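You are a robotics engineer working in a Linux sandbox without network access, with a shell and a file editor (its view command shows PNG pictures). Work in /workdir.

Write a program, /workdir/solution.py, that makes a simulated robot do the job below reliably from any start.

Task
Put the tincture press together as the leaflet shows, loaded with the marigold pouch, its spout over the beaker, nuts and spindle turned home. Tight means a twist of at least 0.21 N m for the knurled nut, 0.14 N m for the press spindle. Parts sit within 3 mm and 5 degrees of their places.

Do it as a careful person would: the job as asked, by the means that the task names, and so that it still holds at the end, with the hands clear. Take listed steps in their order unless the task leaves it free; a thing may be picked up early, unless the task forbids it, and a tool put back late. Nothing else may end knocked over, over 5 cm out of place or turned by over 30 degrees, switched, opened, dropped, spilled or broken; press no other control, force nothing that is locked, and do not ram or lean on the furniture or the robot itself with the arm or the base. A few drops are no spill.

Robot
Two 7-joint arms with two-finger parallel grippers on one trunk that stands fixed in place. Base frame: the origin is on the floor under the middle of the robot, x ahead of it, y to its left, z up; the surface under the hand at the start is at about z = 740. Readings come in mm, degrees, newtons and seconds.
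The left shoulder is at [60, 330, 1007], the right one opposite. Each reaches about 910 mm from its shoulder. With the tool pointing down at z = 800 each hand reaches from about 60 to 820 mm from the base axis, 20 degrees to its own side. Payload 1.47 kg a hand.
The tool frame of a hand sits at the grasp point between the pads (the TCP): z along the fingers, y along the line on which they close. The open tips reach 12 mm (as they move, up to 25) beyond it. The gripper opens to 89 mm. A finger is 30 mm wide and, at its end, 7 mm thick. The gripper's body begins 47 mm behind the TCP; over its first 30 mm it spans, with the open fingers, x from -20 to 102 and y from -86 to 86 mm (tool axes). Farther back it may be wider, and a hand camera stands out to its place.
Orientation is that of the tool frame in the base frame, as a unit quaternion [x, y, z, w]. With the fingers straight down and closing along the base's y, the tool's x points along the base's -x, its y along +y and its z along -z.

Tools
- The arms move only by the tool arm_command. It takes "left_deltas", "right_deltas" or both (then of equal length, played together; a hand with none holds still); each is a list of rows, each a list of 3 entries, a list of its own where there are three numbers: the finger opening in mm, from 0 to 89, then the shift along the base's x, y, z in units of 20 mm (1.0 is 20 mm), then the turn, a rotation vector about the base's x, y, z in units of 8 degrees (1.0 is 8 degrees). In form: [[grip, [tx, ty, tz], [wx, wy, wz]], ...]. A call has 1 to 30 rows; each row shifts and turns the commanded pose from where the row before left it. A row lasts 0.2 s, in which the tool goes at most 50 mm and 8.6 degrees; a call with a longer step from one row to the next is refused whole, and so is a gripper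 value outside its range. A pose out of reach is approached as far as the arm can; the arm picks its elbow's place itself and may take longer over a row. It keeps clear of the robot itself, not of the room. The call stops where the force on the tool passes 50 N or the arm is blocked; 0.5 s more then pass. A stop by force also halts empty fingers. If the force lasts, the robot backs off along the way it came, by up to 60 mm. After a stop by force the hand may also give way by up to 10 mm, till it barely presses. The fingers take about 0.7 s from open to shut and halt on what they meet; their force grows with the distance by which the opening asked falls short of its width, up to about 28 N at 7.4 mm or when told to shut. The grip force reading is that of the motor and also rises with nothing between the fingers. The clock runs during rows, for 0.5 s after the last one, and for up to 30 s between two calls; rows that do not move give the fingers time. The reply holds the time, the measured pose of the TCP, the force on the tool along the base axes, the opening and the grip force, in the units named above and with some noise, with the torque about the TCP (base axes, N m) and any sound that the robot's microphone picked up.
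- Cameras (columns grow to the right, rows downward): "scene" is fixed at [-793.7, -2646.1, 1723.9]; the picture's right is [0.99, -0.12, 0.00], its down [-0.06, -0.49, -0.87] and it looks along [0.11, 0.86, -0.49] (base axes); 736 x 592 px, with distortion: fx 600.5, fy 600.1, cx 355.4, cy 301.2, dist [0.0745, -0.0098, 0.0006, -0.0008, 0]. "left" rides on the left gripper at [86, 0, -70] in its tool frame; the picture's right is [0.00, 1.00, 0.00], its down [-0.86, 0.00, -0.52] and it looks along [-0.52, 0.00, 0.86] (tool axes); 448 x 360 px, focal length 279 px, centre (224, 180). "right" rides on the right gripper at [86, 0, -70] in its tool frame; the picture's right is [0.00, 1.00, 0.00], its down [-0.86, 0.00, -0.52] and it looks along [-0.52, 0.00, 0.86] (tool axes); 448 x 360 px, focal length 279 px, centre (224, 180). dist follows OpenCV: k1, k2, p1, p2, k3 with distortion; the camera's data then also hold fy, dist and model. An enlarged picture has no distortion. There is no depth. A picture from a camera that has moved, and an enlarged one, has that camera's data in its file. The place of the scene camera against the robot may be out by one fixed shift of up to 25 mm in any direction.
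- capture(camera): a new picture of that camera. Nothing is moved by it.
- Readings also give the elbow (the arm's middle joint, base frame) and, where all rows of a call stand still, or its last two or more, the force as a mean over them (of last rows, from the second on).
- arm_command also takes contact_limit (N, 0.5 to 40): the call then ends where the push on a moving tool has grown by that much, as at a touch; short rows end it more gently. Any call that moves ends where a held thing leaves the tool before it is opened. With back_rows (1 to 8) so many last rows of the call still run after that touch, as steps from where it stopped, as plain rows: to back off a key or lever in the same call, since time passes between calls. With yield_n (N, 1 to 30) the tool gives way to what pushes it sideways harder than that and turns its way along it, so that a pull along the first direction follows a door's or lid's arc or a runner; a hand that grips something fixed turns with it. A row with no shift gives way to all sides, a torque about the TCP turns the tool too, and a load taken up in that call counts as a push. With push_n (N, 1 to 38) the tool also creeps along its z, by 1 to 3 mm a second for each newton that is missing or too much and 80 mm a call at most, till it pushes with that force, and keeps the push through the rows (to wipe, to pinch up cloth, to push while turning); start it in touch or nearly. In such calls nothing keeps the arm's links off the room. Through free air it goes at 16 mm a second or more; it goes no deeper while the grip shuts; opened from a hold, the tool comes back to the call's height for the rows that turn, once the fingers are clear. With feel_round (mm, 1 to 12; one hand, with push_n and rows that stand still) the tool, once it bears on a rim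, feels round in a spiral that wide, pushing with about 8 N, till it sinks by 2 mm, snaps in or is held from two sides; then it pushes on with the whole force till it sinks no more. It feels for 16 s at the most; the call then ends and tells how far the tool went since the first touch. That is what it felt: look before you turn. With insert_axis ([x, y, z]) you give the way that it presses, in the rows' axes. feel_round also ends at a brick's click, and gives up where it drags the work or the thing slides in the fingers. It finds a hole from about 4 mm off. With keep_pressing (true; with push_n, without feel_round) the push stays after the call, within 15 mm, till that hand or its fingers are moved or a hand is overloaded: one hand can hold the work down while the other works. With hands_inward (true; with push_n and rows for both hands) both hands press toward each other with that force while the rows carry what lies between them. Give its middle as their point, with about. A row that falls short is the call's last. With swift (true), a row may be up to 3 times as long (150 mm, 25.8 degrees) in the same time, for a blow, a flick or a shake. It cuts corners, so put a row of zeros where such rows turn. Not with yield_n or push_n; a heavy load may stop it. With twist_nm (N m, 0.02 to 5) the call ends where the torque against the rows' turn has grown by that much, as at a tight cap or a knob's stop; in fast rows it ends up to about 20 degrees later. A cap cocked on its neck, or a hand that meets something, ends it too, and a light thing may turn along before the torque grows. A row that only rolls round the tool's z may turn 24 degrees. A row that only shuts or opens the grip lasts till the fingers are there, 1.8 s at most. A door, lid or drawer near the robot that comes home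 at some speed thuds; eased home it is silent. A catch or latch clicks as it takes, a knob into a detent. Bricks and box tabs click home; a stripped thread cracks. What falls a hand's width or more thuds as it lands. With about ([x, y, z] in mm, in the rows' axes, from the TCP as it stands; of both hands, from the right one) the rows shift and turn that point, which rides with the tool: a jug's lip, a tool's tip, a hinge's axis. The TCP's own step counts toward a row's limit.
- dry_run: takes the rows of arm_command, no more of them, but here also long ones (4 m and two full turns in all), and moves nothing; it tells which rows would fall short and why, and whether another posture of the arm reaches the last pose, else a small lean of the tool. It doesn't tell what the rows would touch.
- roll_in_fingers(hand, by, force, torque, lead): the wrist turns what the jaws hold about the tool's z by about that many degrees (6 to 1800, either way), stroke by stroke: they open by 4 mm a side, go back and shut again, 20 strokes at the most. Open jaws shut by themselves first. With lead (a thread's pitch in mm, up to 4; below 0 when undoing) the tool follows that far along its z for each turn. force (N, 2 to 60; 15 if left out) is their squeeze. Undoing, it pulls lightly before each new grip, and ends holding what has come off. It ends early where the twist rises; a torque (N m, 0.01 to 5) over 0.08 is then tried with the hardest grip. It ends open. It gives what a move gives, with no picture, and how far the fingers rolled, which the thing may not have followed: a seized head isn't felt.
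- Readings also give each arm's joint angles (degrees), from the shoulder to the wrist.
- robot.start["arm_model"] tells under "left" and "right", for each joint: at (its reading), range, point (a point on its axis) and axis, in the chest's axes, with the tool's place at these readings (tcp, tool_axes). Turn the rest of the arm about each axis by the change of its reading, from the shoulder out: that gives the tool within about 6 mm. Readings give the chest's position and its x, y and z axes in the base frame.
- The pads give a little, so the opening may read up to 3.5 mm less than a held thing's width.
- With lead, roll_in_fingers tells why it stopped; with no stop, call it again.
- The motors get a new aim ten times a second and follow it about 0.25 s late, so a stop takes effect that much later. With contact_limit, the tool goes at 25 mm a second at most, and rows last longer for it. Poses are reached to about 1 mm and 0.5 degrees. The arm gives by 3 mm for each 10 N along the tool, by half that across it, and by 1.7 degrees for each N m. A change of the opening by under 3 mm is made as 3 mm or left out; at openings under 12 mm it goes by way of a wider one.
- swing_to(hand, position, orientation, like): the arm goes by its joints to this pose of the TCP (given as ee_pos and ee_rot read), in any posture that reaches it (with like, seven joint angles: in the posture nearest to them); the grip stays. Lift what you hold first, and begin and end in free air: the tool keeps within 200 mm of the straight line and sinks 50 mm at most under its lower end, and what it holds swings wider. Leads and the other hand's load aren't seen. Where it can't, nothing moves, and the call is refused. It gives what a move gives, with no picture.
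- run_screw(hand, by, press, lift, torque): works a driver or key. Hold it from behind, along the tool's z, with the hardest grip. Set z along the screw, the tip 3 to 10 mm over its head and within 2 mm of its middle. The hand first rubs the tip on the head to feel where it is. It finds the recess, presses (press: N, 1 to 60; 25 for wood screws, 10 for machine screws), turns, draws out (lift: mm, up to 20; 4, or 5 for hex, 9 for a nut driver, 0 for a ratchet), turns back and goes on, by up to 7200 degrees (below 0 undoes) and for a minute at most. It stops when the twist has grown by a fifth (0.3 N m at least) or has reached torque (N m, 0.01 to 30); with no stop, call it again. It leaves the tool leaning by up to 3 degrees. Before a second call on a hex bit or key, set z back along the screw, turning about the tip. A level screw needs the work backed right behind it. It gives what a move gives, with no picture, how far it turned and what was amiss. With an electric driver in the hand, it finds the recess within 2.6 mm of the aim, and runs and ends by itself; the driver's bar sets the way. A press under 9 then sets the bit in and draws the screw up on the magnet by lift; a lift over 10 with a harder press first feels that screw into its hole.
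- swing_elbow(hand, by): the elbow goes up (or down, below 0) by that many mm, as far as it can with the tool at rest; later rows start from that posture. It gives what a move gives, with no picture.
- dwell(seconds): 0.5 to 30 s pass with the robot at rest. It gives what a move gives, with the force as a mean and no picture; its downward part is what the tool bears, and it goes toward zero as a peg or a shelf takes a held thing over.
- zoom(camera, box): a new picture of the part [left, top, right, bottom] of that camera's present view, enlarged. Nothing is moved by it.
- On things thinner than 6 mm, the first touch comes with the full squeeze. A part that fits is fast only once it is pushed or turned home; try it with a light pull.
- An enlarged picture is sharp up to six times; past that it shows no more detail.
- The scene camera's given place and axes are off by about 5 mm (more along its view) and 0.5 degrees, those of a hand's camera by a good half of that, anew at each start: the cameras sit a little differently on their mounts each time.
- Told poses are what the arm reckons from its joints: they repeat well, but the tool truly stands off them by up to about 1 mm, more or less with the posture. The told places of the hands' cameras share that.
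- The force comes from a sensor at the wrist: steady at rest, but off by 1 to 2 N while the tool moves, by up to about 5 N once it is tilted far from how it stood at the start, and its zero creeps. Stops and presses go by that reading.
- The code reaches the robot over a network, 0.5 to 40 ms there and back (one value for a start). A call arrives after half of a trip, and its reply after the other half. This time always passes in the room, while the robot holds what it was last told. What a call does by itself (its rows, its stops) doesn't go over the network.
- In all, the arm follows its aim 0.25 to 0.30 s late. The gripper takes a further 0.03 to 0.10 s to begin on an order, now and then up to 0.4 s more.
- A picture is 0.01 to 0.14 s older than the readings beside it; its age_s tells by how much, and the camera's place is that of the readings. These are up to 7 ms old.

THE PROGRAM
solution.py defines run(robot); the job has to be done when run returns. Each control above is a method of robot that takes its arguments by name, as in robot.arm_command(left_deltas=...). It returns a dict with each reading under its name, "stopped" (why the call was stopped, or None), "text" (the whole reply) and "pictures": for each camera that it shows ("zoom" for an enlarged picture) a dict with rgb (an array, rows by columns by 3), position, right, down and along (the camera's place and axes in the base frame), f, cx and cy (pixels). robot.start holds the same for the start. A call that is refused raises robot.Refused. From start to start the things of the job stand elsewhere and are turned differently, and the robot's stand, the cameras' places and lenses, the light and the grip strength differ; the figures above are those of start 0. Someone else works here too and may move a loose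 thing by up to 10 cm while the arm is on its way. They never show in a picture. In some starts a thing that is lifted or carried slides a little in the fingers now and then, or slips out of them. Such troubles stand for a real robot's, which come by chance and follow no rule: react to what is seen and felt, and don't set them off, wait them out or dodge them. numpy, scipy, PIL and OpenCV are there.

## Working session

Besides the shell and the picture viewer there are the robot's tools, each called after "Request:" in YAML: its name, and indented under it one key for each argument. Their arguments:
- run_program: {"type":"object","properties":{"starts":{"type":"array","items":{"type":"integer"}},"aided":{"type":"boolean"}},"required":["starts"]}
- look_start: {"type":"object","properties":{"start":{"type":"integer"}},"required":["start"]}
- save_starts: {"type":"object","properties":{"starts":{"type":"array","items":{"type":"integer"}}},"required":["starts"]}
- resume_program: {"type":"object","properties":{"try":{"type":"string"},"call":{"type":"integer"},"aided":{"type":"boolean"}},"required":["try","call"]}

Start 0 reads:
clock: 0.0
left_ee_pos: [387.8, 54.8, 1062.9]
left_ee_rot: [0.0, 1.0, 0.0, 0.0]
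left_contact_force: [0.0, 0.0, 0.0]
left_wrist_torque: [0.0, 0.0, 0.0]
left_finger_gap: 88.8
left_grasp_force: 0.1
left_joint angles: [32.9, -10.1, 6.5, 111.9, 1.2, 78.1, -141.0]
left_elbow: [57.0, 324.8, 1305.0]
right_ee_pos: [425.9, -321.7, 1015.0]
right_ee_rot: [0.0, 1.0, 0.001, 0.0]
right_contact_force: [0.0, 0.0, 0.0]
right_wrist_torque: [0.0, 0.0, 0.0]
right_finger_gap: 88.8
right_grasp_force: 0.0
right_joint angles: [-58.5, -35.3, 47.6, 129.1, 26.0, 77.7, 157.4]
right_elbow: [19.8, -190.0, 1267.1]
chest position: [-0.1, -0.0, 1007.1]
chest axes: [[1.0, 0.0004, 0.0], [-0.0004, 1.0, 0.0], [0.0, 0.0, 1.0]]
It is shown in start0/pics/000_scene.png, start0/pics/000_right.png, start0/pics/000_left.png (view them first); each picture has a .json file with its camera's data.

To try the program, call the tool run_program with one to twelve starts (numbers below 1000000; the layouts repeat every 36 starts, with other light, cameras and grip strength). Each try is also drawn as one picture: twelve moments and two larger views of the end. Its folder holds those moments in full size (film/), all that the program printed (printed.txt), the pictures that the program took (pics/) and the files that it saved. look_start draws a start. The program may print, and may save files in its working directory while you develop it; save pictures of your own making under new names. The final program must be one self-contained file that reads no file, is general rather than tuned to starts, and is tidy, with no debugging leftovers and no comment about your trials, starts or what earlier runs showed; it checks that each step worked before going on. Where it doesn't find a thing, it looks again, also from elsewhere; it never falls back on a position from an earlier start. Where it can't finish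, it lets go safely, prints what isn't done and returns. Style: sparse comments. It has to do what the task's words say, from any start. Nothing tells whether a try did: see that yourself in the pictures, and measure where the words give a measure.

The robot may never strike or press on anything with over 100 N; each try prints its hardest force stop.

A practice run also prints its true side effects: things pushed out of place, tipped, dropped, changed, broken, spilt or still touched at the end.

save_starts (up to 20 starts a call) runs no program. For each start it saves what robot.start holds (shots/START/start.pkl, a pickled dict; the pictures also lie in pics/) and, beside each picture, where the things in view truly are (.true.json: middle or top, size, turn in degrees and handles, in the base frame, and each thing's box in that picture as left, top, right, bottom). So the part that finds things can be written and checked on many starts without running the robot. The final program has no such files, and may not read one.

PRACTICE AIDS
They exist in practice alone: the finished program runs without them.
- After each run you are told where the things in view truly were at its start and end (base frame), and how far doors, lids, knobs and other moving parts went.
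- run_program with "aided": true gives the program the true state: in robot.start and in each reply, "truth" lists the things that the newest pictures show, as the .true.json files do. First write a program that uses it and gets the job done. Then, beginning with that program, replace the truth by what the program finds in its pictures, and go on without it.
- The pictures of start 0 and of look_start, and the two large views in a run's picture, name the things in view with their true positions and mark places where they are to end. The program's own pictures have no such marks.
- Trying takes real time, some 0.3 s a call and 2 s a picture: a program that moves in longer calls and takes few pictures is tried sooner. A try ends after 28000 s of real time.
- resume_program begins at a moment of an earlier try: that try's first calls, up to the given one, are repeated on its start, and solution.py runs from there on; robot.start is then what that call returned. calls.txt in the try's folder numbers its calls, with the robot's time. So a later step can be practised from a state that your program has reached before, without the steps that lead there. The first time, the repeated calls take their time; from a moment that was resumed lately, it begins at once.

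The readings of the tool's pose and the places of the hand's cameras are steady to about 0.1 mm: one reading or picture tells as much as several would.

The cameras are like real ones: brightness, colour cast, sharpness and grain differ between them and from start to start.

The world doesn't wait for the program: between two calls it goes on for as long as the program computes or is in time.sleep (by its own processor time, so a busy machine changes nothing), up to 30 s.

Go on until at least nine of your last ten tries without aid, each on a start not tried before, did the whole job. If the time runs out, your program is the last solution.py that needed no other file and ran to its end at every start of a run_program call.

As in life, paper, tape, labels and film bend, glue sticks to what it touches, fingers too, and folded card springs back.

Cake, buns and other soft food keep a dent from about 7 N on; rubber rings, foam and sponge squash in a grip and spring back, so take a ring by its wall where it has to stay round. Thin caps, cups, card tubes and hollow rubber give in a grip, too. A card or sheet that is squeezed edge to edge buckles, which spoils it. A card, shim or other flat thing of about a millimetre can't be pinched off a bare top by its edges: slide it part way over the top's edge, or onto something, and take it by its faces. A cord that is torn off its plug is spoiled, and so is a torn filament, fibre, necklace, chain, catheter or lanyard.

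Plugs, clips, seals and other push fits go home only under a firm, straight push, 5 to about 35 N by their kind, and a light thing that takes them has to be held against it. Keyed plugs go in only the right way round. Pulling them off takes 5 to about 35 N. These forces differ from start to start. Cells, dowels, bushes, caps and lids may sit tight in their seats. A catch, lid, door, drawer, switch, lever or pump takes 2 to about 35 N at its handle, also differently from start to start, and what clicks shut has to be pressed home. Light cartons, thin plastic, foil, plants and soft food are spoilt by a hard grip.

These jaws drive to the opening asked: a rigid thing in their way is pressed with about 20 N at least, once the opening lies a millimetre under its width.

```bash
cd /workdir && ls -laR . | head -50 && for f in start0/pics/*.json; do echo $f; cat $f; echo; done; nproc; free -g; python3 --version
```

```text
.:
total 16
drwxr-xr-x  4 agent agent 4096 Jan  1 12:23 .
drwxr-xr-x 22 root  root  4096 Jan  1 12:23 ..
drwxr-xr-x  2 agent agent 4096 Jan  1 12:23 pics
drwxr-xr-x  3 agent agent 4096 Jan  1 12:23 start0

./pics:
total 8
drwxr-xr-x 2 agent agent 4096 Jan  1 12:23 .
drwxr-xr-x 4 agent agent 4096 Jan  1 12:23 ..

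./start0:
total 12
drwxr-xr-x 3 agent agent 4096 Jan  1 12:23 .
drwxr-xr-x 4 agent agent 4096 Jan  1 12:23 ..
drwxr-xr-x 2 agent agent 4096 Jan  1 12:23 pics

./start0/pics:
total 1120
drwxr-xr-x 2 agent agent   4096 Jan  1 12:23 .
drwxr-xr-x 3 agent agent   4096 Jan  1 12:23 ..
-rw-r--r-- 1 agent agent    194 Jan  1  1970 000_left.json
-rw-r--r-- 1 agent agent 208821 Jan  1  1970 000_left.png
-rw-r--r-- 1 agent agent    191 Jan  1  1970 000_right.json
-rw-r--r-- 1 agent agent 224561 Jan  1  1970 000_right.png
-rw-r--r-- 1 agent agent    277 Jan  1  1970 000_scene.json
-rw-r--r-- 1 agent agent 692158 Jan  1  1970 000_scene.png
start0/pics/000_left.json
{"position": [301.3, 55.0, 1133.7], "right": [0.0009, 1.0, -0.0013], "down": [0.8563, -0.0001, 0.5164], "along": [0.5164, -0.0016, -0.8563], "f": 279.1, "cx": 224.0, "cy": 180.0, "age_s": 0.024}
start0/pics/000_right.json
{"position": [339.2, -321.4, 1084.5], "right": [0.0006, 1.0, 0.0001], "down": [0.856, -0.0006, 0.517], "along": [0.517, -0.0002, -0.856], "f": 279.1, "cx": 224.0, "cy": 180.0, "age_s": 0.042}
start0/pics/000_scene.json
{"position": [-793.7, -2646.1, 1723.9], "right": [0.9926, -0.1213, 0.0], "down": [-0.0599, -0.4903, -0.8695], "along": [0.1055, 0.8631, -0.494], "f": 600.5, "cx": 355.4, "cy": 301.2, "fy": 600.1, "dist": [0.0745, -0.0098, 0.0006, -0.0008, 0], "model": "radial", "age_s": 0.049}
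2
               total        used        free      shared  buff/cache   available
Mem:               3           0           3           0           0           3
Swap:              0           0           0
Python 3.13.15
```

View /workdir/start0/pics/000_scene.png

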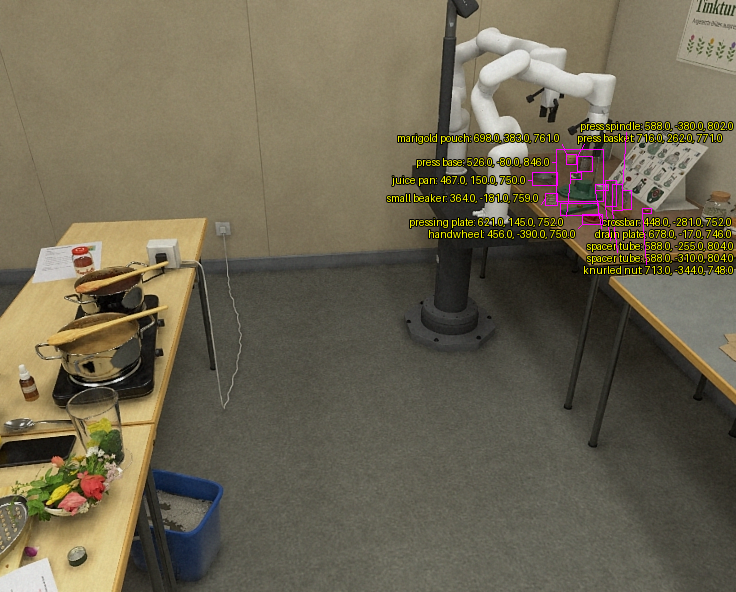

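View /workdir/start0/pics/000_right.png

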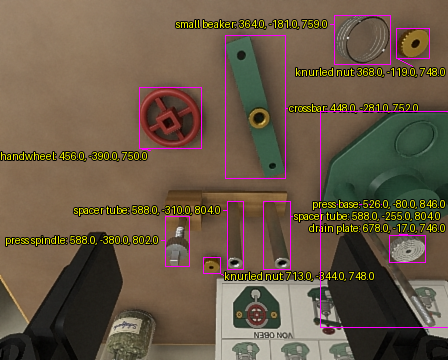

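View /workdir/start0/pics/000_left.png

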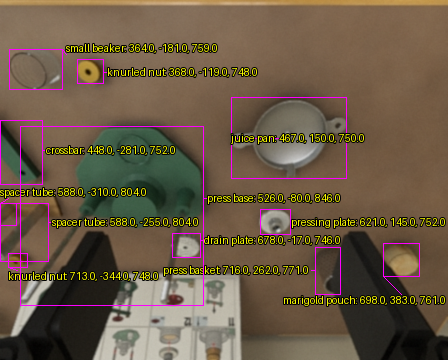

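Request:
save_starts:
  starts: [0,1,2,3,4,5,6,7,8,9,10,11]

```text
shots/0: start.pkl, pics/000_scene.true.json, pics/000_right.true.json, pics/000_left.true.json
shots/1: start.pkl, pics/000_scene.true.json, pics/000_right.true.json, pics/000_left.true.json
shots/2: start.pkl, pics/000_scene.true.json, pics/000_right.true.json, pics/000_left.true.json
shots/3: start.pkl, pics/000_scene.true.json, pics/000_right.true.json, pics/000_left.true.json
shots/4: start.pkl, pics/000_scene.true.json, pics/000_right.true.json, pics/000_left.true.json
shots/5: start.pkl, pics/000_scene.true.json, pics/000_right.true.json, pics/000_left.true.json
shots/6: start.pkl, pics/000_scene.true.json, pics/000_right.true.json, pics/000_left.true.json
shots/7: start.pkl, pics/000_scene.true.json, pics/000_right.true.json, pics/000_left.true.json
shots/8: start.pkl, pics/000_scene.true.json, pics/000_right.true.json, pics/000_left.true.json
shots/9: start.pkl, pics/000_scene.true.json, pics/000_right.true.json, pics/000_left.true.json
shots/10: start.pkl, pics/000_scene.true.json, pics/000_right.true.json, pics/000_left.true.json
shots/11: start.pkl, pics/000_scene.true.json, pics/000_right.true.json, pics/000_left.true.json
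```

Request:
look_start:
  start: 1

```text
clock: 0.0
left_ee_pos: [374.5, 114.9, 1097.8]
left_ee_rot: [-0.001, 1.0, 0.0, 0.0]
left_contact_force: [0.0, 0.0, 0.0]
left_wrist_torque: [0.0, 0.0, 0.0]
left_finger_gap: 88.9
left_grasp_force: 0.1
left_joint angles: [60.5, -20.2, -21.1, 114.2, -7.2, 84.8, -138.7]
left_elbow: [49.0, 387.1, 1299.2]
right_ee_pos: [428.6, -318.6, 1057.6]
right_ee_rot: [-0.001, 1.0, 0.0, 0.0]
right_contact_force: [0.0, 0.0, 0.0]
right_wrist_torque: [0.0, 0.0, 0.0]
right_finger_gap: 88.9
right_grasp_force: 0.2
right_joint angles: [-64.0, -37.7, 48.4, 121.8, 27.3, 85.9, 155.6]
right_elbow: [29.0, -176.9, 1260.0]
chest position: [-0.1, 0.1, 1007.0]
chest axes: [[1.0, 0.0004, 0.0], [-0.0004, 1.0, 0.0], [0.0, 0.0, 1.0]]
pictures: runs/002_start1/pics/000_scene.png, runs/002_start1/pics/000_right.png, runs/002_start1/pics/000_left.png
```

```bash
cd /workdir && ls shots/0 shots/0/pics && for f in shots/0/pics/*.true.json; do echo $f; cat $f; echo; done; python3 -c "
import pickle
d=pickle.load(open('shots/0/start.pkl','rb'))
for k,v in d.items():
    if k=='pictures':
        for c,p in v.items(): print(c,{a:(b if a!='rgb' else b.shape) for a,b in p.items()})
    else: print(k,repr(v))
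"; pip list 2>/dev/null
```

```text
shots/0:
pics
start.pkl

shots/0/pics:
000_left.json
000_left.png
000_left.true.json
000_right.json
000_right.png
000_right.true.json
000_scene.json
000_scene.png
000_scene.true.json
shots/0/pics/000_left.true.json
{"time_s": 0.0, "things": [{"name": "small beaker", "centre": [364.0, -181.0, 759.0], "size": [42.0, 42.0, 38.0], "yaw": 38.0, "tilt": 0, "foot_top_z": [740.0, 778.0], "box": [9, 49, 62, 89]}, {"name": "juice pan", "centre": [467.0, 150.0, 750.0], "size": [168.0, 125.0, 20.0], "yaw": 100.0, "tilt": 0, "foot_top_z": [740.0, 760.0], "box": [231, 97, 346, 178]}, {"name": "drain plate", "centre": [678.0, -17.0, 746.0], "size": [52.0, 52.0, 12.0], "yaw": -45.0, "tilt": 0, "foot_top_z": [740.0, 752.0], "box": [172, 233, 200, 257]}, {"name": "press basket", "centre": [716.0, 262.0, 771.0], "size": [58.0, 58.0, 62.0], "yaw": 30.0, "tilt": 0, "foot_top_z": [740.0, 802.0], "box": [315, 247, 340, 294]}, {"name": "marigold pouch", "centre": [698.0, 383.0, 761.0], "size": [50.0, 48.0, 42.0], "yaw": 99.0, "tilt": 0, "foot_top_z": [740.0, 782.0], "box": [383, 243, 419, 276]}, {"name": "pressing plate", "centre": [621.0, 145.0, 752.0], "size": [52.0, 52.0, 24.0], "yaw": -169.0, "tilt": 0, "foot_top_z": [740.0, 764.0], "box": [260, 209, 290, 234]}, {"name": "spacer tube", "centre": [588.0, -255.0, 804.0], "size": [18.0, 18.0, 112.0], "yaw": -90.0, "tilt": 0, "foot_top_z": [748.0, 860.0], "box": [0, 203, 48, 261]}, {"name": "spacer tube", "centre": [588.0, -310.0, 804.0], "size": [18.0, 18.0, 112.0], "yaw": -90.0, "tilt": 0, "foot_top_z": [748.0, 860.0], "box": [0, 203, 16, 225]}, {"name": "crossbar", "centre": [448.0, -281.0, 752.0], "size": [176.0, 28.0, 24.0], "yaw": -161.0, "tilt": 0, "foot_top_z": [740.0, 764.0], "box": [0, 120, 42, 184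]}, {"name": "handwheel", "centre": [456.0, -390.0, 750.0], "size": [78.0, 78.0, 20.0], "yaw": 27.0, "tilt": 0, "foot_top_z": [740.0, 760.0]}, {"name": "knurled nut", "centre": [368.0, -119.0, 748.0], "size": [28.0, 28.0, 16.0], "yaw": 78.0, "tilt": 0, "foot_top_z": [740.0, 756.0], "box": [77, 59, 103, 83]}, {"name": "knurled nut", "centre": [713.0, -344.0, 748.0], "size": [28.0, 28.0, 16.0], "yaw": -61.0, "tilt": 0, "foot_top_z": [740.0, 756.0], "box": [8, 253, 27, 267]}, {"name": "press spindle", "centre": [588.0, -380.0, 802.0], "size": [28.0, 28.0, 116.0], "yaw": -90.0, "tilt": 0, "foot_top_z": [744.0, 860.0]}, {"name": "press base", "centre": [526.0, -80.0, 846.0], "size": [196.0, 164.0, 211.0], "yaw": -90.0, "tilt": 0, "foot_top_z": [740.0, 951.0], "box": [20, 126, 203, 305]}]}
shots/0/pics/000_right.true.json
{"time_s": 0.0, "things": [{"name": "small beaker", "centre": [364.0, -181.0, 759.0], "size": [42.0, 42.0, 38.0], "yaw": 38.0, "tilt": 0, "foot_top_z": [740.0, 778.0], "box": [334, 15, 390, 64]}, {"name": "juice pan", "centre": [467.0, 150.0, 750.0], "size": [168.0, 125.0, 20.0], "yaw": 100.0, "tilt": 0, "foot_top_z": [740.0, 760.0]}, {"name": "drain plate", "centre": [678.0, -17.0, 746.0], "size": [52.0, 52.0, 12.0], "yaw": -45.0, "tilt": 0, "foot_top_z": [740.0, 752.0], "box": [389, 235, 425, 262]}, {"name": "press basket", "centre": [716.0, 262.0, 771.0], "size": [58.0, 58.0, 62.0], "yaw": 30.0, "tilt": 0, "foot_top_z": [740.0, 802.0]}, {"name": "marigold pouch", "centre": [698.0, 383.0, 761.0], "size": [50.0, 48.0, 42.0], "yaw": 99.0, "tilt": 0, "foot_top_z": [740.0, 782.0]}, {"name": "pressing plate", "centre": [621.0, 145.0, 752.0], "size": [52.0, 52.0, 24.0], "yaw": -169.0, "tilt": 0, "foot_top_z": [740.0, 764.0]}, {"name": "spacer tube", "centre": [588.0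, -255.0, 804.0], "size": [18.0, 18.0, 112.0], "yaw": -90.0, "tilt": 0, "foot_top_z": [748.0, 860.0], "box": [263, 201, 290, 269]}, {"name": "spacer tube", "centre": [588.0, -310.0, 804.0], "size": [18.0, 18.0, 112.0], "yaw": -90.0, "tilt": 0, "foot_top_z": [748.0, 860.0], "box": [227, 201, 243, 269]}, {"name": "crossbar", "centre": [448.0, -281.0, 752.0], "size": [176.0, 28.0, 24.0], "yaw": -161.0, "tilt": 0, "foot_top_z": [740.0, 764.0], "box": [225, 35, 285, 178]}, {"name": "handwheel", "centre": [456.0, -390.0, 750.0], "size": [78.0, 78.0, 20.0], "yaw": 27.0, "tilt": 0, "foot_top_z": [740.0, 760.0], "box": [139, 87, 201, 148]}, {"name": "knurled nut", "centre": [368.0, -119.0, 748.0], "size": [28.0, 28.0, 16.0], "yaw": 78.0, "tilt": 0, "foot_top_z": [740.0, 756.0], "box": [396, 28, 429, 58]}, {"name": "knurled nut", "centre": [713.0, -344.0, 748.0], "size": [28.0, 28.0, 16.0], "yaw": -61.0, "tilt": 0, "foot_top_z": [740.0, 756.0], "box": [203, 257, 220, 273]}, {"name": "press spindle", "centre": [588.0, -380.0, 802.0], "size": [28.0, 28.0, 116.0], "yaw": -90.0, "tilt": 0, "foot_top_z": [744.0, 860.0], "box": [165, 216, 189, 266]}, {"name": "press base", "centre": [526.0, -80.0, 846.0], "size": [196.0, 164.0, 211.0], "yaw": -90.0, "tilt": 0, "foot_top_z": [740.0, 951.0], "box": [320, 111, 448, 327]}]}
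shots/0/pics/000_scene.true.json
{"time_s": 0.0, "things": [{"name": "small beaker", "centre": [364.0, -181.0, 759.0], "size": [42.0, 42.0, 38.0], "yaw": 38.0, "tilt": 0, "foot_top_z": [740.0, 778.0], "box": [545, 193, 557, 205]}, {"name": "juice pan", "centre": [467.0, 150.0, 750.0], "size": [168.0, 125.0, 20.0], "yaw": 100.0, "tilt": 0, "foot_top_z": [740.0, 760.0], "box": [532, 172, 557, 185]}, {"name": "drain plate", "centre": [678.0, -17.0, 746.0], "size": [52.0, 52.0, 12.0], "yaw": -45.0, "tilt": 0, "foot_top_z": [740.0, 752.0], "box": [595, 184, 608, 190]}, {"name": "press basket", "centre": [716.0, 262.0, 771.0], "size": [58.0, 58.0, 62.0], "yaw": 30.0, "tilt": 0, "foot_top_z": [740.0, 802.0], "box": [577, 156, 592, 171]}, {"name": "marigold pouch", "centre": [698.0, 383.0, 761.0], "size": [50.0, 48.0, 42.0], "yaw": 99.0, "tilt": 0, "foot_top_z": [740.0, 782.0], "box": [566, 154, 576, 164]}, {"name": "pressing plate", "centre": [621.0, 145.0, 752.0], "size": [52.0, 52.0, 24.0], "yaw": -169.0, "tilt": 0, "foot_top_z": [740.0, 764.0], "box": [570, 172, 581, 179]}, {"name": "spacer tube", "centre": [588.0, -255.0, 804.0], "size": [18.0, 18.0, 112.0], "yaw": -90.0, "tilt": 0, "foot_top_z": [748.0, 860.0], "box": [605, 180, 616, 206]}, {"name": "spacer tube", "centre": [588.0, -310.0, 804.0], "size": [18.0, 18.0, 112.0], "yaw": -90.0, "tilt": 0, "foot_top_z": [748.0, 860.0], "box": [612, 184, 622, 210]}, {"name": "crossbar", "centre": [448.0, -281.0, 752.0], "size": [176.0, 28.0, 24.0], "yaw": -161.0, "tilt": 0, "foot_top_z": [740.0, 764.0], "box": [560, 203, 598, 215]}, {"name": "handwheel", "centre": [456.0, -390.0, 750.0], "size": [78.0, 78.0, 20.0], "yaw": 27.0, "tilt": 0, "foot_top_z": [740.0, 760.0], "box": [582, 214, 602, 224]}, {"name": "knurled nut", "centre":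 [368.0, -119.0, 748.0], "size": [28.0, 28.0, 16.0], "yaw": 78.0, "tilt": 0, "foot_top_z": [740.0, 756.0]}, {"name": "knurled nut", "centre": [713.0, -344.0, 748.0], "size": [28.0, 28.0, 16.0], "yaw": -61.0, "tilt": 0, "foot_top_z": [740.0, 756.0], "box": [642, 208, 651, 213]}, {"name": "press spindle", "centre": [588.0, -380.0, 802.0], "size": [28.0, 28.0, 116.0], "yaw": -90.0, "tilt": 0, "foot_top_z": [744.0, 860.0], "box": [622, 190, 631, 209]}, {"name": "press base", "centre": [526.0, -80.0, 846.0], "size": [196.0, 164.0, 211.0], "yaw": -90.0, "tilt": 0, "foot_top_z": [740.0, 951.0], "box": [556, 149, 603, 201]}]}
stopped None
text 'clock: 0.0\nleft_ee_pos: [387.8, 54.8, 1062.9]\nleft_ee_rot: [0.0, 1.0, 0.0, 0.0]\nleft_contact_force: [0.0, 0.0, 0.0]\nleft_wrist_torque: [0.0, 0.0, 0.0]\nleft_finger_gap: 88.8\nleft_grasp_force: 0.1\nleft_joint angles: [32.9, -10.1, 6.5, 111.9, 1.2, 78.1, -141.0]\nleft_elbow: [57.0, 324.8, 1305.0]\nright_ee_pos: [425.9, -321.7, 1015.0]\nright_ee_rot: [0.0, 1.0, 0.001, 0.0]\nright_contact_force: [0.0, 0.0, 0.0]\nright_wrist_torque: [0.0, 0.0, 0.0]\nright_finger_gap: 88.8\nright_grasp_force: 0.0\nright_joint angles: [-58.5, -35.3, 47.6, 129.1, 26.0, 77.7, 157.4]\nright_elbow: [19.8, -190.0, 1267.1]\nchest position: [-0.1, -0.0, 1007.1]\nchest axes: [[1.0, 0.0004, 0.0], [-0.0004, 1.0, 0.0], [0.0, 0.0, 1.0]]'
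clock 0.0
left_ee_pos [387.8, 54.8, 1062.9]
left_ee_rot [0.0, 1.0, 0.0, 0.0]
left_contact_force [0.0, 0.0, 0.0]
left_wrist_torque [0.0, 0.0, 0.0]
left_finger_gap 88.8
left_grasp_force 0.1
left_joint angles [32.9, -10.1, 6.5, 111.9, 1.2, 78.1, -141.0]
left_elbow [57.0, 324.8, 1305.0]
right_ee_pos [425.9, -321.7, 1015.0]
right_ee_rot [0.0, 1.0, 0.001, 0.0]
right_contact_force [0.0, 0.0, 0.0]
right_wrist_torque [0.0, 0.0, 0.0]
right_finger_gap 88.8
right_grasp_force 0.0
right_joint angles [-58.5, -35.3, 47.6, 129.1, 26.0, 77.7, 157.4]
right_elbow [19.8, -190.0, 1267.1]
chest position [-0.1, -0.0, 1007.1]
chest axes [[1.0, 0.0004, 0.0], [-0.0004, 1.0, 0.0], [0.0, 0.0, 1.0]]
scene {'position': array([ -793.7, -2646.1,  1723.9]), 'right': array([ 0.9926, -0.1213,  0.    ]), 'down': array([-0.0599, -0.4903, -0.8695]), 'along': array([ 0.1055,  0.8631, -0.494 ]), 'f': 600.5, 'cx': 355.4, 'cy': 301.2, 'fy': 600.1, 'dist': array([ 0.0745, -0.0098,  0.0006, -0.0008,  0.    ]), 'model': 'radial', 'age_s': 0.049, 'rgb': (592, 736, 3)}
right {'position': array([ 339.2, -321.4, 1084.5]), 'right': array([6.e-04, 1.e+00, 1.e-04]), 'down': array([ 8.56e-01, -6.00e-04,  5.17e-01]), 'along': array([ 5.17e-01, -2.00e-04, -8.56e-01]), 'f': 279.1, 'cx': 224.0, 'cy': 180.0, 'age_s': 0.042, 'rgb': (360, 448, 3)}
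left {'position': array([ 301.3,   55. , 1133.7]), 'right': array([ 9.0e-04,  1.0e+00, -1.3e-03]), 'down': array([ 8.563e-01, -1.000e-04,  5.164e-01]), 'along': array([ 0.5164, -0.0016, -0.8563]), 'f': 279.1, 'cx': 224.0, 'cy': 180.0, 'age_s': 0.024, 'rgb': (360, 448, 3)}
arm_model {'left': {'at': [32.88, -10.08, 6.5, 111.93, 1.18, 78.09, -140.97], 'range': [[-175.0, 175.0], [-116.0, 118.0], [-175.0, 175.0], [-3.0, 181.0], [-175.0, 175.0], [-95.0, 178.0], [-175.0, 175.0]], 'point': [[60.0, 330.0, 0.0], [60.0, 330.0, 0.0], [16.9, 357.8, 288.5], [56.8, 325.0, 297.6], [328.6, 102.6, 302.7], [328.6, 102.6, 302.7], [387.6, 54.7, 205.7]], 'axis': [[0.0, 0.0, -1.0], [0.5429, 0.8398, 0.0], [0.1469, -0.095, -0.9846], [0.633, 0.7739, 0.0198], [-0.76, 0.6163, 0.2064], [0.6298, 0.7767, -0.0003], [0.0002, 0.0002, 1.0]], 'slides': [False, False, False, False, False, False, False], 'tcp': [387.5, 54.7, 55.9], 'tool_axes': [[-1.0, 0.0001, 0.0002], [0.0001, 1.0, -0.0002], [-0.0002, -0.0002, -1.0]]}, 'right': {'at': [-58.51, -35.28, 47.63, 129.1, 25.97, 77.72, 157.4], 'range': [[-175.0, 175.0], [-116.0, 118.0], [-175.0, 175.0], [-3.0, 181.0], [-175.0, 175.0], [-95.0, 178.0], [-175.0, 175.0]], 'point': [[60.0, -330.0, 0.0], [60.0, -330.0, 0.0], [-28.4, -185.7, 239.2], [19.8, -190.1, 259.6], [355.5, -293.0, 254.8], [355.5, -293.0, 254.8], [425.7, -322.1, 157.8]], 'axis': [[0.0, 0.0, 1.0], [0.8527, 0.5224, 0.0], [-0.3017, 0.4924, 0.8164], [0.2595, 0.8664, -0.4267], [0.9022, -0.3751, -0.2129], [0.3841, 0.9233, 0.0013], [0.0002, 0.0013, -1.0]], 'slides': [False, False, False, False, False, False, False], 'tcp': [425.7, -321.9, 8.0], 'tool_axes': [[-1.0, -0.0001, -0.0002], [-0.0001, 1.0, 0.0013], [0.0002, 0.0013, -1.0]]}}
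```

```bash
cd /workdir && python3 -c "
import json,pickle
from PIL import Image
for s in range(12):
    t=json.load(open(f'shots/{s}/pics/000_scene.true.json'))['things']
    d=pickle.load(open(f'shots/{s}/start.pkl','rb'))
    print(s,d['left_ee_pos'],d['right_ee_pos'],d['pictures']['scene']['position'],d['chest position'])
    for x in t: print('   ',x['name'],x['centre'],x['size'],x['yaw'],x['tilt'],x['foot_top_z'])
W=Image.new('RGB',(448*4,360*3))
for s in range(6):
    for j,c in enumerate(['right','left']):
        W.paste(Image.open(f'shots/{s}/pics/000_{c}.png'),(448*((s%2)*2+j),360*(s//2)))
W.save('/tmp/m.png')
"; python3 -c "
import numpy,scipy,cv2,PIL;print(numpy.__version__,scipy.__version__,cv2.__version__,PIL.__version__)"; python3 -c "import torch" ; python3 -c "import sklearn"; python3 -c "import matplotlib"; which gcc g++ cc
```

```text
0 [387.8, 54.8, 1062.9] [425.9, -321.7, 1015.0] [ -793.7 -2646.1  1723.9] [-0.1, -0.0, 1007.1]
    small beaker [364.0, -181.0, 759.0] [42.0, 42.0, 38.0] 38.0 0 [740.0, 778.0]
    juice pan [467.0, 150.0, 750.0] [168.0, 125.0, 20.0] 100.0 0 [740.0, 760.0]
    drain plate [678.0, -17.0, 746.0] [52.0, 52.0, 12.0] -45.0 0 [740.0, 752.0]
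    press basket [716.0, 262.0, 771.0] [58.0, 58.0, 62.0] 30.0 0 [740.0, 802.0]
    marigold pouch [698.0, 383.0, 761.0] [50.0, 48.0, 42.0] 99.0 0 [740.0, 782.0]
    pressing plate [621.0, 145.0, 752.0] [52.0, 52.0, 24.0] -169.0 0 [740.0, 764.0]
    spacer tube [588.0, -255.0, 804.0] [18.0, 18.0, 112.0] -90.0 0 [748.0, 860.0]
    spacer tube [588.0, -310.0, 804.0] [18.0, 18.0, 112.0] -90.0 0 [748.0, 860.0]
    crossbar [448.0, -281.0, 752.0] [176.0, 28.0, 24.0] -161.0 0 [740.0, 764.0]
    handwheel [456.0, -390.0, 750.0] [78.0, 78.0, 20.0] 27.0 0 [740.0, 760.0]
    knurled nut [368.0, -119.0, 748.0] [28.0, 28.0, 16.0] 78.0 0 [740.0, 756.0]
    knurled nut [713.0, -344.0, 748.0] [28.0, 28.0, 16.0] -61.0 0 [740.0, 756.0]
    press spindle [588.0, -380.0, 802.0] [28.0, 28.0, 116.0] -90.0 0 [744.0, 860.0]
    press base [526.0, -80.0, 846.0] [196.0, 164.0, 211.0] -90.0 0 [740.0, 951.0]
1 [374.5, 114.9, 1097.8] [428.6, -318.6, 1057.6] [-1198.4 -2491.7  1609.3] [-0.1, 0.1, 1007.0]
    small beaker [348.0, -122.0, 759.0] [42.0, 42.0, 38.0] -150.0 0 [740.0, 778.0]
    juice pan [431.0, 224.0, 750.0] [168.0, 125.0, 20.0] 171.0 0 [740.0, 760.0]
    drain plate [575.0, 252.0, 746.0] [52.0, 52.0, 12.0] 139.0 0 [740.0, 752.0]
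    press basket [714.0, 319.0, 771.0] [58.0, 58.0, 62.0] 5.0 0 [740.0, 802.0]
    marigold pouch [531.0, 372.0, 761.0] [50.0, 48.0, 42.0] -127.0 0 [740.0, 782.0]
    pressing plate [625.0, 135.0, 752.0] [52.0, 52.0, 24.0] 141.0 0 [740.0, 764.0]
    spacer tube [588.0, -205.0, 804.0] [18.0, 18.0, 112.0] -90.0 0 [748.0, 860.0]
    spacer tube [588.0, -260.0, 804.0] [18.0, 18.0, 112.0] -90.0 0 [748.0, 860.0]
    crossbar [652.0, -461.0, 752.0] [176.0, 28.0, 24.0] 96.0 0 [740.0, 764.0]
    handwheel [469.0, -267.0, 750.0] [78.0, 78.0, 20.0] 157.0 0 [740.0, 760.0]
    knurled nut [633.0, -272.0, 748.0] [28.0, 28.0, 16.0] 154.0 0 [740.0, 756.0]
    knurled nut [404.0, -20.0, 748.0] [28.0, 28.0, 16.0] -82.0 0 [740.0, 756.0]
    press spindle [588.0, -330.0, 802.0] [28.0, 28.0, 116.0] -90.0 0 [744.0, 860.0]
    press base [526.0, -30.0, 846.0] [196.0, 164.0, 211.0] -90.0 0 [740.0, 951.0]
2 [388.5, 49.0, 1100.7] [431.4, -314.4, 1047.3] [-1144.7 -2947.5  1474.9] [0.1, -0.0, 1006.8]
    small beaker [502.0, -93.0, 759.0] [42.0, 42.0, 38.0] 104.0 0 [740.0, 778.0]
    juice pan [574.0, 269.0, 750.0] [168.0, 125.0, 20.0] -14.0 0 [740.0, 760.0]
    drain plate [843.0, -86.0, 746.0] [52.0, 52.0, 12.0] -37.0 0 [740.0, 752.0]
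    press basket [522.0, 42.0, 771.0] [58.0, 58.0, 62.0] -83.0 0 [740.0, 802.0]
    marigold pouch [769.0, 346.0, 761.0] [50.0, 48.0, 42.0] -152.0 0 [740.0, 782.0]
    pressing plate [779.0, 201.0, 752.0] [52.0, 52.0, 24.0] -157.0 0 [740.0, 764.0]
    spacer tube [738.0, -205.0, 804.0] [18.0, 18.0, 112.0] -90.0 0 [748.0, 860.0]
    spacer tube [738.0, -260.0, 804.0] [18.0, 18.0, 112.0] -90.0 0 [748.0, 860.0]
    crossbar [836.0, -251.0, 752.0] [176.0, 28.0, 24.0] 108.0 0 [740.0, 764.0]
    handwheel [631.0, -268.0, 750.0] [78.0, 78.0, 20.0] 105.0 0 [740.0, 760.0]
    knurled nut [760.0, -401.0, 748.0] [28.0, 28.0, 16.0] 165.0 0 [740.0, 756.0]
    knurled nut [473.0, -231.0, 748.0] [28.0, 28.0, 16.0] -130.0 0 [740.0, 756.0]
    press spindle [738.0, -330.0, 802.0] [28.0, 28.0, 116.0] -90.0 0 [744.0, 860.0]
3 [390.0, 35.5, 1065.9] [386.0, -255.2, 1068.3] [-1603.9 -2755.8  1306.7] [-0.1, 0.2, 1007.0]
    small beaker [606.0, -188.0, 759.0] [42.0, 42.0, 38.0] -94.0 0 [740.0, 778.0]
    juice pan [584.0, 227.0, 750.0] [168.0, 125.0, 20.0] 91.0 0 [740.0, 760.0]
    drain plate [713.0, 330.0, 746.0] [52.0, 52.0, 12.0] -107.0 0 [740.0, 752.0]
    press basket [729.0, 165.0, 771.0] [58.0, 58.0, 62.0] 117.0 0 [740.0, 802.0]
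    marigold pouch [798.0, 357.0, 761.0] [50.0, 48.0, 42.0] -138.0 0 [740.0, 782.0]
    pressing plate [453.0, 45.0, 752.0] [52.0, 52.0, 24.0] -172.0 0 [740.0, 764.0]
    spacer tube [688.0, -205.0, 804.0] [18.0, 18.0, 112.0] -90.0 0 [748.0, 860.0]
    spacer tube [688.0, -260.0, 804.0] [18.0, 18.0, 112.0] -90.0 0 [748.0, 860.0]
    crossbar [779.0, -230.0, 752.0] [176.0, 28.0, 24.0] 56.0 0 [740.0, 764.0]
    handwheel [829.0, -400.0, 750.0] [78.0, 78.0, 20.0] 80.0 0 [740.0, 760.0]
    knurled nut [549.0, -210.0, 748.0] [28.0, 28.0, 16.0] 12.0 0 [740.0, 756.0]
    knurled nut [429.0, -226.0, 748.0] [28.0, 28.0, 16.0] -115.0 0 [740.0, 756.0]
    press spindle [688.0, -330.0, 802.0] [28.0, 28.0, 116.0] -90.0 0 [744.0, 860.0]
    press base [626.0, -30.0, 846.0] [196.0, 164.0, 211.0] -90.0 0 [740.0, 951.0]
4 [376.3, 109.3, 1077.6] [433.0, -164.1, 1046.1] [-1241.3 -2701.7  1976. ] [0.3, 0.1, 1007.0]
    small beaker [607.0, 14.0, 759.0] [42.0, 42.0, 38.0] 12.0 0 [740.0, 778.0]
    juice pan [372.0, 417.0, 750.0] [168.0, 125.0, 20.0] -114.0 0 [740.0, 760.0]
    drain plate [649.0, 544.0, 746.0] [52.0, 52.0, 12.0] -3.0 0 [740.0, 752.0]
    press basket [381.0, 225.0, 771.0] [58.0, 58.0, 62.0] 169.0 0 [740.0, 802.0]
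    marigold pouch [537.0, 264.0, 761.0] [50.0, 48.0, 42.0] 75.0 0 [740.0, 782.0]
    pressing plate [326.0, -75.0, 752.0] [52.0, 52.0, 24.0] -142.0 0 [740.0, 764.0]
    spacer tube [538.0, -105.0, 804.0] [18.0, 18.0, 112.0] -90.0 0 [748.0, 860.0]
    spacer tube [538.0, -160.0, 804.0] [18.0, 18.0, 112.0] -90.0 0 [748.0, 860.0]
    crossbar [374.0, -218.0, 752.0] [176.0, 28.0, 24.0] 105.0 0 [740.0, 764.0]
    handwheel [640.0, -113.0, 750.0] [78.0, 78.0, 20.0] 101.0 0 [740.0, 760.0]
    knurled nut [305.0, 92.0, 748.0] [28.0, 28.0, 16.0] -68.0 0 [740.0, 756.0]
    knurled nut [558.0, -62.0, 748.0] [28.0, 28.0, 16.0] -94.0 0 [740.0, 756.0]
    press spindle [538.0, -230.0, 802.0] [28.0, 28.0, 116.0] -90.0 0 [744.0, 860.0]
    press base [476.0, 70.0, 846.0] [196.0, 164.0, 211.0] -90.0 0 [740.0, 951.0]
5 [420.7, 192.6, 1069.8] [410.9, -212.4, 1054.5] [ -463.3 -2230.1  1594.3] [-0.3, -0.1, 1007.1]
    small beaker [541.0, -113.0, 759.0] [42.0, 42.0, 38.0] -135.0 0 [740.0, 778.0]
    juice pan [487.0, 325.0, 750.0] [168.0, 125.0, 20.0] -174.0 0 [740.0, 760.0]
    drain plate [731.0, 176.0, 746.0] [52.0, 52.0, 12.0] 134.0 0 [740.0, 752.0]
    press basket [524.0, 512.0, 771.0] [58.0, 58.0, 62.0] 74.0 0 [740.0, 802.0]
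    marigold pouch [631.0, 310.0, 761.0] [50.0, 48.0, 42.0] -96.0 0 [740.0, 782.0]
    pressing plate [412.0, 116.0, 752.0] [52.0, 52.0, 24.0] -75.0 0 [740.0, 764.0]
    spacer tube [638.0, -105.0, 804.0] [18.0, 18.0, 112.0] -90.0 0 [748.0, 860.0]
    spacer tube [638.0, -160.0, 804.0] [18.0, 18.0, 112.0] -90.0 0 [748.0, 860.0]
    crossbar [558.0, -356.0, 752.0] [176.0, 28.0, 24.0] -2.0 0 [740.0, 764.0]
    handwheel [515.0, -255.0, 750.0] [78.0, 78.0, 20.0] 123.0 0 [740.0, 760.0]
    knurled nut [682.0, -99.0, 748.0] [28.0, 28.0, 16.0] -53.0 0 [740.0, 756.0]
    knurled nut [443.0, -90.0, 748.0] [28.0, 28.0, 16.0] 10.0 0 [740.0, 756.0]
    press spindle [638.0, -230.0, 802.0] [28.0, 28.0, 116.0] -90.0 0 [744.0, 860.0]
    press base [576.0, 70.0, 846.0] [196.0, 164.0, 211.0] -90.0 0 [740.0, 951.0]
6 [383.3, 79.8, 1059.4] [347.8, -305.4, 1100.9] [-1162.1 -2929.7  1775.7] [-0.2, 0.1, 1007.0]
    small beaker [369.0, -271.0, 759.0] [42.0, 42.0, 38.0] -169.0 0 [740.0, 778.0]
    juice pan [392.0, 190.0, 750.0] [168.0, 125.0, 20.0] 60.0 0 [740.0, 760.0]
    drain plate [661.0, 109.0, 746.0] [52.0, 52.0, 12.0] 9.0 0 [740.0, 752.0]
    press basket [756.0, 264.0, 771.0] [58.0, 58.0, 62.0] 44.0 0 [740.0, 802.0]
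    marigold pouch [590.0, 192.0, 761.0] [50.0, 48.0, 42.0] 16.0 0 [740.0, 782.0]
    pressing plate [327.0, 33.0, 752.0] [52.0, 52.0, 24.0] 125.0 0 [740.0, 764.0]
    spacer tube [588.0, -205.0, 804.0] [18.0, 18.0, 112.0] -90.0 0 [748.0, 860.0]
    spacer tube [588.0, -260.0, 804.0] [18.0, 18.0, 112.0] -90.0 0 [748.0, 860.0]
    crossbar [655.0, -320.0, 752.0] [176.0, 28.0, 24.0] -77.0 0 [740.0, 764.0]
    handwheel [424.0, -400.0, 750.0] [78.0, 78.0, 20.0] 26.0 0 [740.0, 760.0]
    knurled nut [358.0, -155.0, 748.0] [28.0, 28.0, 16.0] 94.0 0 [740.0, 756.0]
    knurled nut [537.0, -214.0, 748.0] [28.0, 28.0, 16.0] 75.0 0 [740.0, 756.0]
    press spindle [588.0, -330.0, 802.0] [28.0, 28.0, 116.0] -90.0 0 [744.0, 860.0]
    press base [526.0, -30.0, 846.0] [196.0, 164.0, 211.0] -90.0 0 [740.0, 951.0]
7 [389.7, 39.7, 1100.8] [422.0, -326.8, 1027.3] [-1404.2 -2331.7  1447.4] [-0.0, -0.0, 1007.0]
    small beaker [485.0, 33.0, 759.0] [42.0, 42.0, 38.0] -168.0 0 [740.0, 778.0]
    juice pan [560.0, 304.0, 750.0] [168.0, 125.0, 20.0] 67.0 0 [740.0, 760.0]
    drain plate [495.0, 107.0, 746.0] [52.0, 52.0, 12.0] 96.0 0 [740.0, 752.0]
    press basket [718.0, 136.0, 771.0] [58.0, 58.0, 62.0] -39.0 0 [740.0, 802.0]
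    marigold pouch [757.0, 328.0, 761.0] [50.0, 48.0, 42.0] -173.0 0 [740.0, 782.0]
    pressing plate [813.0, 211.0, 752.0] [52.0, 52.0, 24.0] 15.0 0 [740.0, 764.0]
    spacer tube [738.0, -205.0, 804.0] [18.0, 18.0, 112.0] -90.0 0 [748.0, 860.0]
    spacer tube [738.0, -260.0, 804.0] [18.0, 18.0, 112.0] -90.0 0 [748.0, 860.0]
    crossbar [634.0, -267.0, 752.0] [176.0, 28.0, 24.0] 96.0 0 [740.0, 764.0]
    handwheel [732.0, -472.0, 750.0] [78.0, 78.0, 20.0] 50.0 0 [740.0, 760.0]
    knurled nut [793.0, -114.0, 748.0] [28.0, 28.0, 16.0] 72.0 0 [740.0, 756.0]
    knurled nut [475.0, -176.0, 748.0] [28.0, 28.0, 16.0] -23.0 0 [740.0, 756.0]
    press spindle [738.0, -330.0, 802.0] [28.0, 28.0, 116.0] -90.0 0 [744.0, 860.0]
8 [418.5, 197.6, 1087.5] [422.8, -187.8, 1080.6] [-1020.1 -2394.   1543.4] [-0.1, 0.1, 1007.1]
    small beaker [620.0, -76.0, 759.0] [42.0, 42.0, 38.0] 1.0 0 [740.0, 778.0]
    juice pan [682.0, 520.0, 750.0] [168.0, 125.0, 20.0] -12.0 0 [740.0, 760.0]
    drain plate [667.0, 274.0, 746.0] [52.0, 52.0, 12.0] -111.0 0 [740.0, 752.0]
    press basket [671.0, 367.0, 771.0] [58.0, 58.0, 62.0] 69.0 0 [740.0, 802.0]
    marigold pouch [465.0, 444.0, 761.0] [50.0, 48.0, 42.0] -83.0 0 [740.0, 782.0]
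    pressing plate [540.0, 269.0, 752.0] [52.0, 52.0, 24.0] 80.0 0 [740.0, 764.0]
    spacer tube [688.0, -55.0, 804.0] [18.0, 18.0, 112.0] -90.0 0 [748.0, 860.0]
    spacer tube [688.0, -110.0, 804.0] [18.0, 18.0, 112.0] -90.0 0 [748.0, 860.0]
    crossbar [746.0, -281.0, 752.0] [176.0, 28.0, 24.0] 10.0 0 [740.0, 764.0]
    handwheel [504.0, -128.0, 750.0] [78.0, 78.0, 20.0] -49.0 0 [740.0, 760.0]
    knurled nut [480.0, 17.0, 748.0] [28.0, 28.0, 16.0] 98.0 0 [740.0, 756.0]
    knurled nut [490.0, 160.0, 748.0] [28.0, 28.0, 16.0] 29.0 0 [740.0, 756.0]
    press spindle [688.0, -180.0, 802.0] [28.0, 28.0, 116.0] -90.0 0 [744.0, 860.0]
    press base [626.0, 120.0, 846.0] [196.0, 164.0, 211.0] -90.0 0 [740.0, 951.0]
9 [436.0, 155.1, 1002.7] [410.2, -215.4, 1034.8] [-1191.1 -2400.8  1446.7] [0.1, 0.1, 1007.2]
    small beaker [515.0, -236.0, 759.0] [42.0, 42.0, 38.0] 50.0 0 [740.0, 778.0]
    juice pan [508.0, 398.0, 750.0] [168.0, 125.0, 20.0] 52.0 0 [740.0, 760.0]
    drain plate [741.0, 252.0, 746.0] [52.0, 52.0, 12.0] 42.0 0 [740.0, 752.0]
    press basket [676.0, 475.0, 771.0] [58.0, 58.0, 62.0] -167.0 0 [740.0, 802.0]
    marigold pouch [646.0, 231.0, 761.0] [50.0, 48.0, 42.0] -148.0 0 [740.0, 782.0]
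    pressing plate [492.0, 197.0, 752.0] [52.0, 52.0, 24.0] -138.0 0 [740.0, 764.0]
    spacer tube [688.0, -105.0, 804.0] [18.0, 18.0, 112.0] -90.0 0 [748.0, 860.0]
    spacer tube [688.0, -160.0, 804.0] [18.0, 18.0, 112.0] -90.0 0 [748.0, 860.0]
    crossbar [592.0, -227.0, 752.0] [176.0, 28.0, 24.0] 89.0 0 [740.0, 764.0]
    handwheel [773.0, -159.0, 750.0] [78.0, 78.0, 20.0] 110.0 0 [740.0, 760.0]
    knurled nut [532.0, -372.0, 748.0] [28.0, 28.0, 16.0] 177.0 0 [740.0, 756.0]
    knurled nut [517.0, -168.0, 748.0] [28.0, 28.0, 16.0] -158.0 0 [740.0, 756.0]
    press spindle [688.0, -230.0, 802.0] [28.0, 28.0, 116.0] -90.0 0 [744.0, 860.0]
    press base [626.0, 70.0, 846.0] [196.0, 164.0, 211.0] -90.0 0 [740.0, 951.0]
10 [449.7, 109.3, 996.1] [421.1, -194.1, 1046.6] [ -686.5 -2881.6  1964.8] [0.1, -0.1, 1007.0]
    small beaker [674.0, -144.0, 759.0] [42.0, 42.0, 38.0] -48.0 0 [740.0, 778.0]
    juice pan [607.0, 313.0, 750.0] [168.0, 125.0, 20.0] -175.0 0 [740.0, 760.0]
    drain plate [672.0, 186.0, 746.0] [52.0, 52.0, 12.0] -59.0 0 [740.0, 752.0]
    press basket [717.0, 464.0, 771.0] [58.0, 58.0, 62.0] -95.0 0 [740.0, 802.0]
    marigold pouch [824.0, 184.0, 761.0] [50.0, 48.0, 42.0] 8.0 0 [740.0, 782.0]
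    pressing plate [500.0, 46.0, 752.0] [52.0, 52.0, 24.0] 142.0 0 [740.0, 764.0]
    spacer tube [738.0, -155.0, 804.0] [18.0, 18.0, 112.0] -90.0 0 [748.0, 860.0]
    spacer tube [738.0, -210.0, 804.0] [18.0, 18.0, 112.0] -90.0 0 [748.0, 860.0]
    crossbar [849.0, -253.0, 752.0] [176.0, 28.0, 24.0] -102.0 0 [740.0, 764.0]
    handwheel [572.0, -239.0, 750.0] [78.0, 78.0, 20.0] -152.0 0 [740.0, 760.0]
    knurled nut [549.0, 148.0, 748.0] [28.0, 28.0, 16.0] -59.0 0 [740.0, 756.0]
    knurled nut [467.0, -236.0, 748.0] [28.0, 28.0, 16.0] 106.0 0 [740.0, 756.0]
    press spindle [738.0, -280.0, 802.0] [28.0, 28.0, 116.0] -90.0 0 [744.0, 860.0]
    press base [676.0, 20.0, 846.0] [196.0, 164.0, 211.0] -90.0 0 [740.0, 951.0]
11 [390.1, 29.9, 1081.9] [441.4, -350.6, 1043.9] [-1117.5 -2605.1  1379.4] [0.1, -0.0, 1007.0]
    small beaker [755.0, -285.0, 759.0] [42.0, 42.0, 38.0] -120.0 0 [740.0, 778.0]
    juice pan [518.0, 147.0, 750.0] [168.0, 125.0, 20.0] -176.0 0 [740.0, 760.0]
    drain plate [486.0, 18.0, 746.0] [52.0, 52.0, 12.0] 158.0 0 [740.0, 752.0]
    press basket [782.0, 345.0, 771.0] [58.0, 58.0, 62.0] 57.0 0 [740.0, 802.0]
    marigold pouch [675.0, 164.0, 761.0] [50.0, 48.0, 42.0] -159.0 0 [740.0, 782.0]
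    pressing plate [767.0, -127.0, 752.0] [52.0, 52.0, 24.0] 114.0 0 [740.0, 764.0]
    spacer tube [688.0, -255.0, 804.0] [18.0, 18.0, 112.0] -90.0 0 [748.0, 860.0]
    spacer tube [688.0, -310.0, 804.0] [18.0, 18.0, 112.0] -90.0 0 [748.0, 860.0]
    crossbar [615.0, -392.0, 752.0] [176.0, 28.0, 24.0] 94.0 0 [740.0, 764.0]
    handwheel [489.0, -352.0, 750.0] [78.0, 78.0, 20.0] 36.0 0 [740.0, 760.0]
    knurled nut [459.0, -226.0, 748.0] [28.0, 28.0, 16.0] -18.0 0 [740.0, 756.0]
    knurled nut [878.0, -250.0, 748.0] [28.0, 28.0, 16.0] -156.0 0 [740.0, 756.0]
    press spindle [688.0, -380.0, 802.0] [28.0, 28.0, 116.0] -90.0 0 [744.0, 860.0]
    press base [626.0, -80.0, 846.0] [196.0, 164.0, 211.0] -90.0 0 [740.0, 951.0]
2.3.5 1.16.1 4.12.0 12.3.0Traceback (most recent call last):
  File "<string>", line 1, in <module>
    import torch
ModuleNotFoundError: No module named 'torch'
Traceback (most recent call last):
  File "<string>", line 1, in <module>
    import sklearn
ModuleNotFoundError: No module named 'sklearn'
Traceback (most recent call last):
  File "<string>", line 1, in <module>
    import matplotlib
ModuleNotFoundError: No module named 'matplotlib'
which: no gcc in (/usr/local/sbin:/usr/local/bin:/usr/sbin:/usr/bin:/sbin:/bin)
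which: no g++ in (/usr/local/sbin:/usr/local/bin:/usr/sbin:/usr/bin:/sbin:/bin)
which: no cc in (/usr/local/sbin:/usr/local/bin:/usr/sbin:/usr/bin:/sbin:/bin)
```

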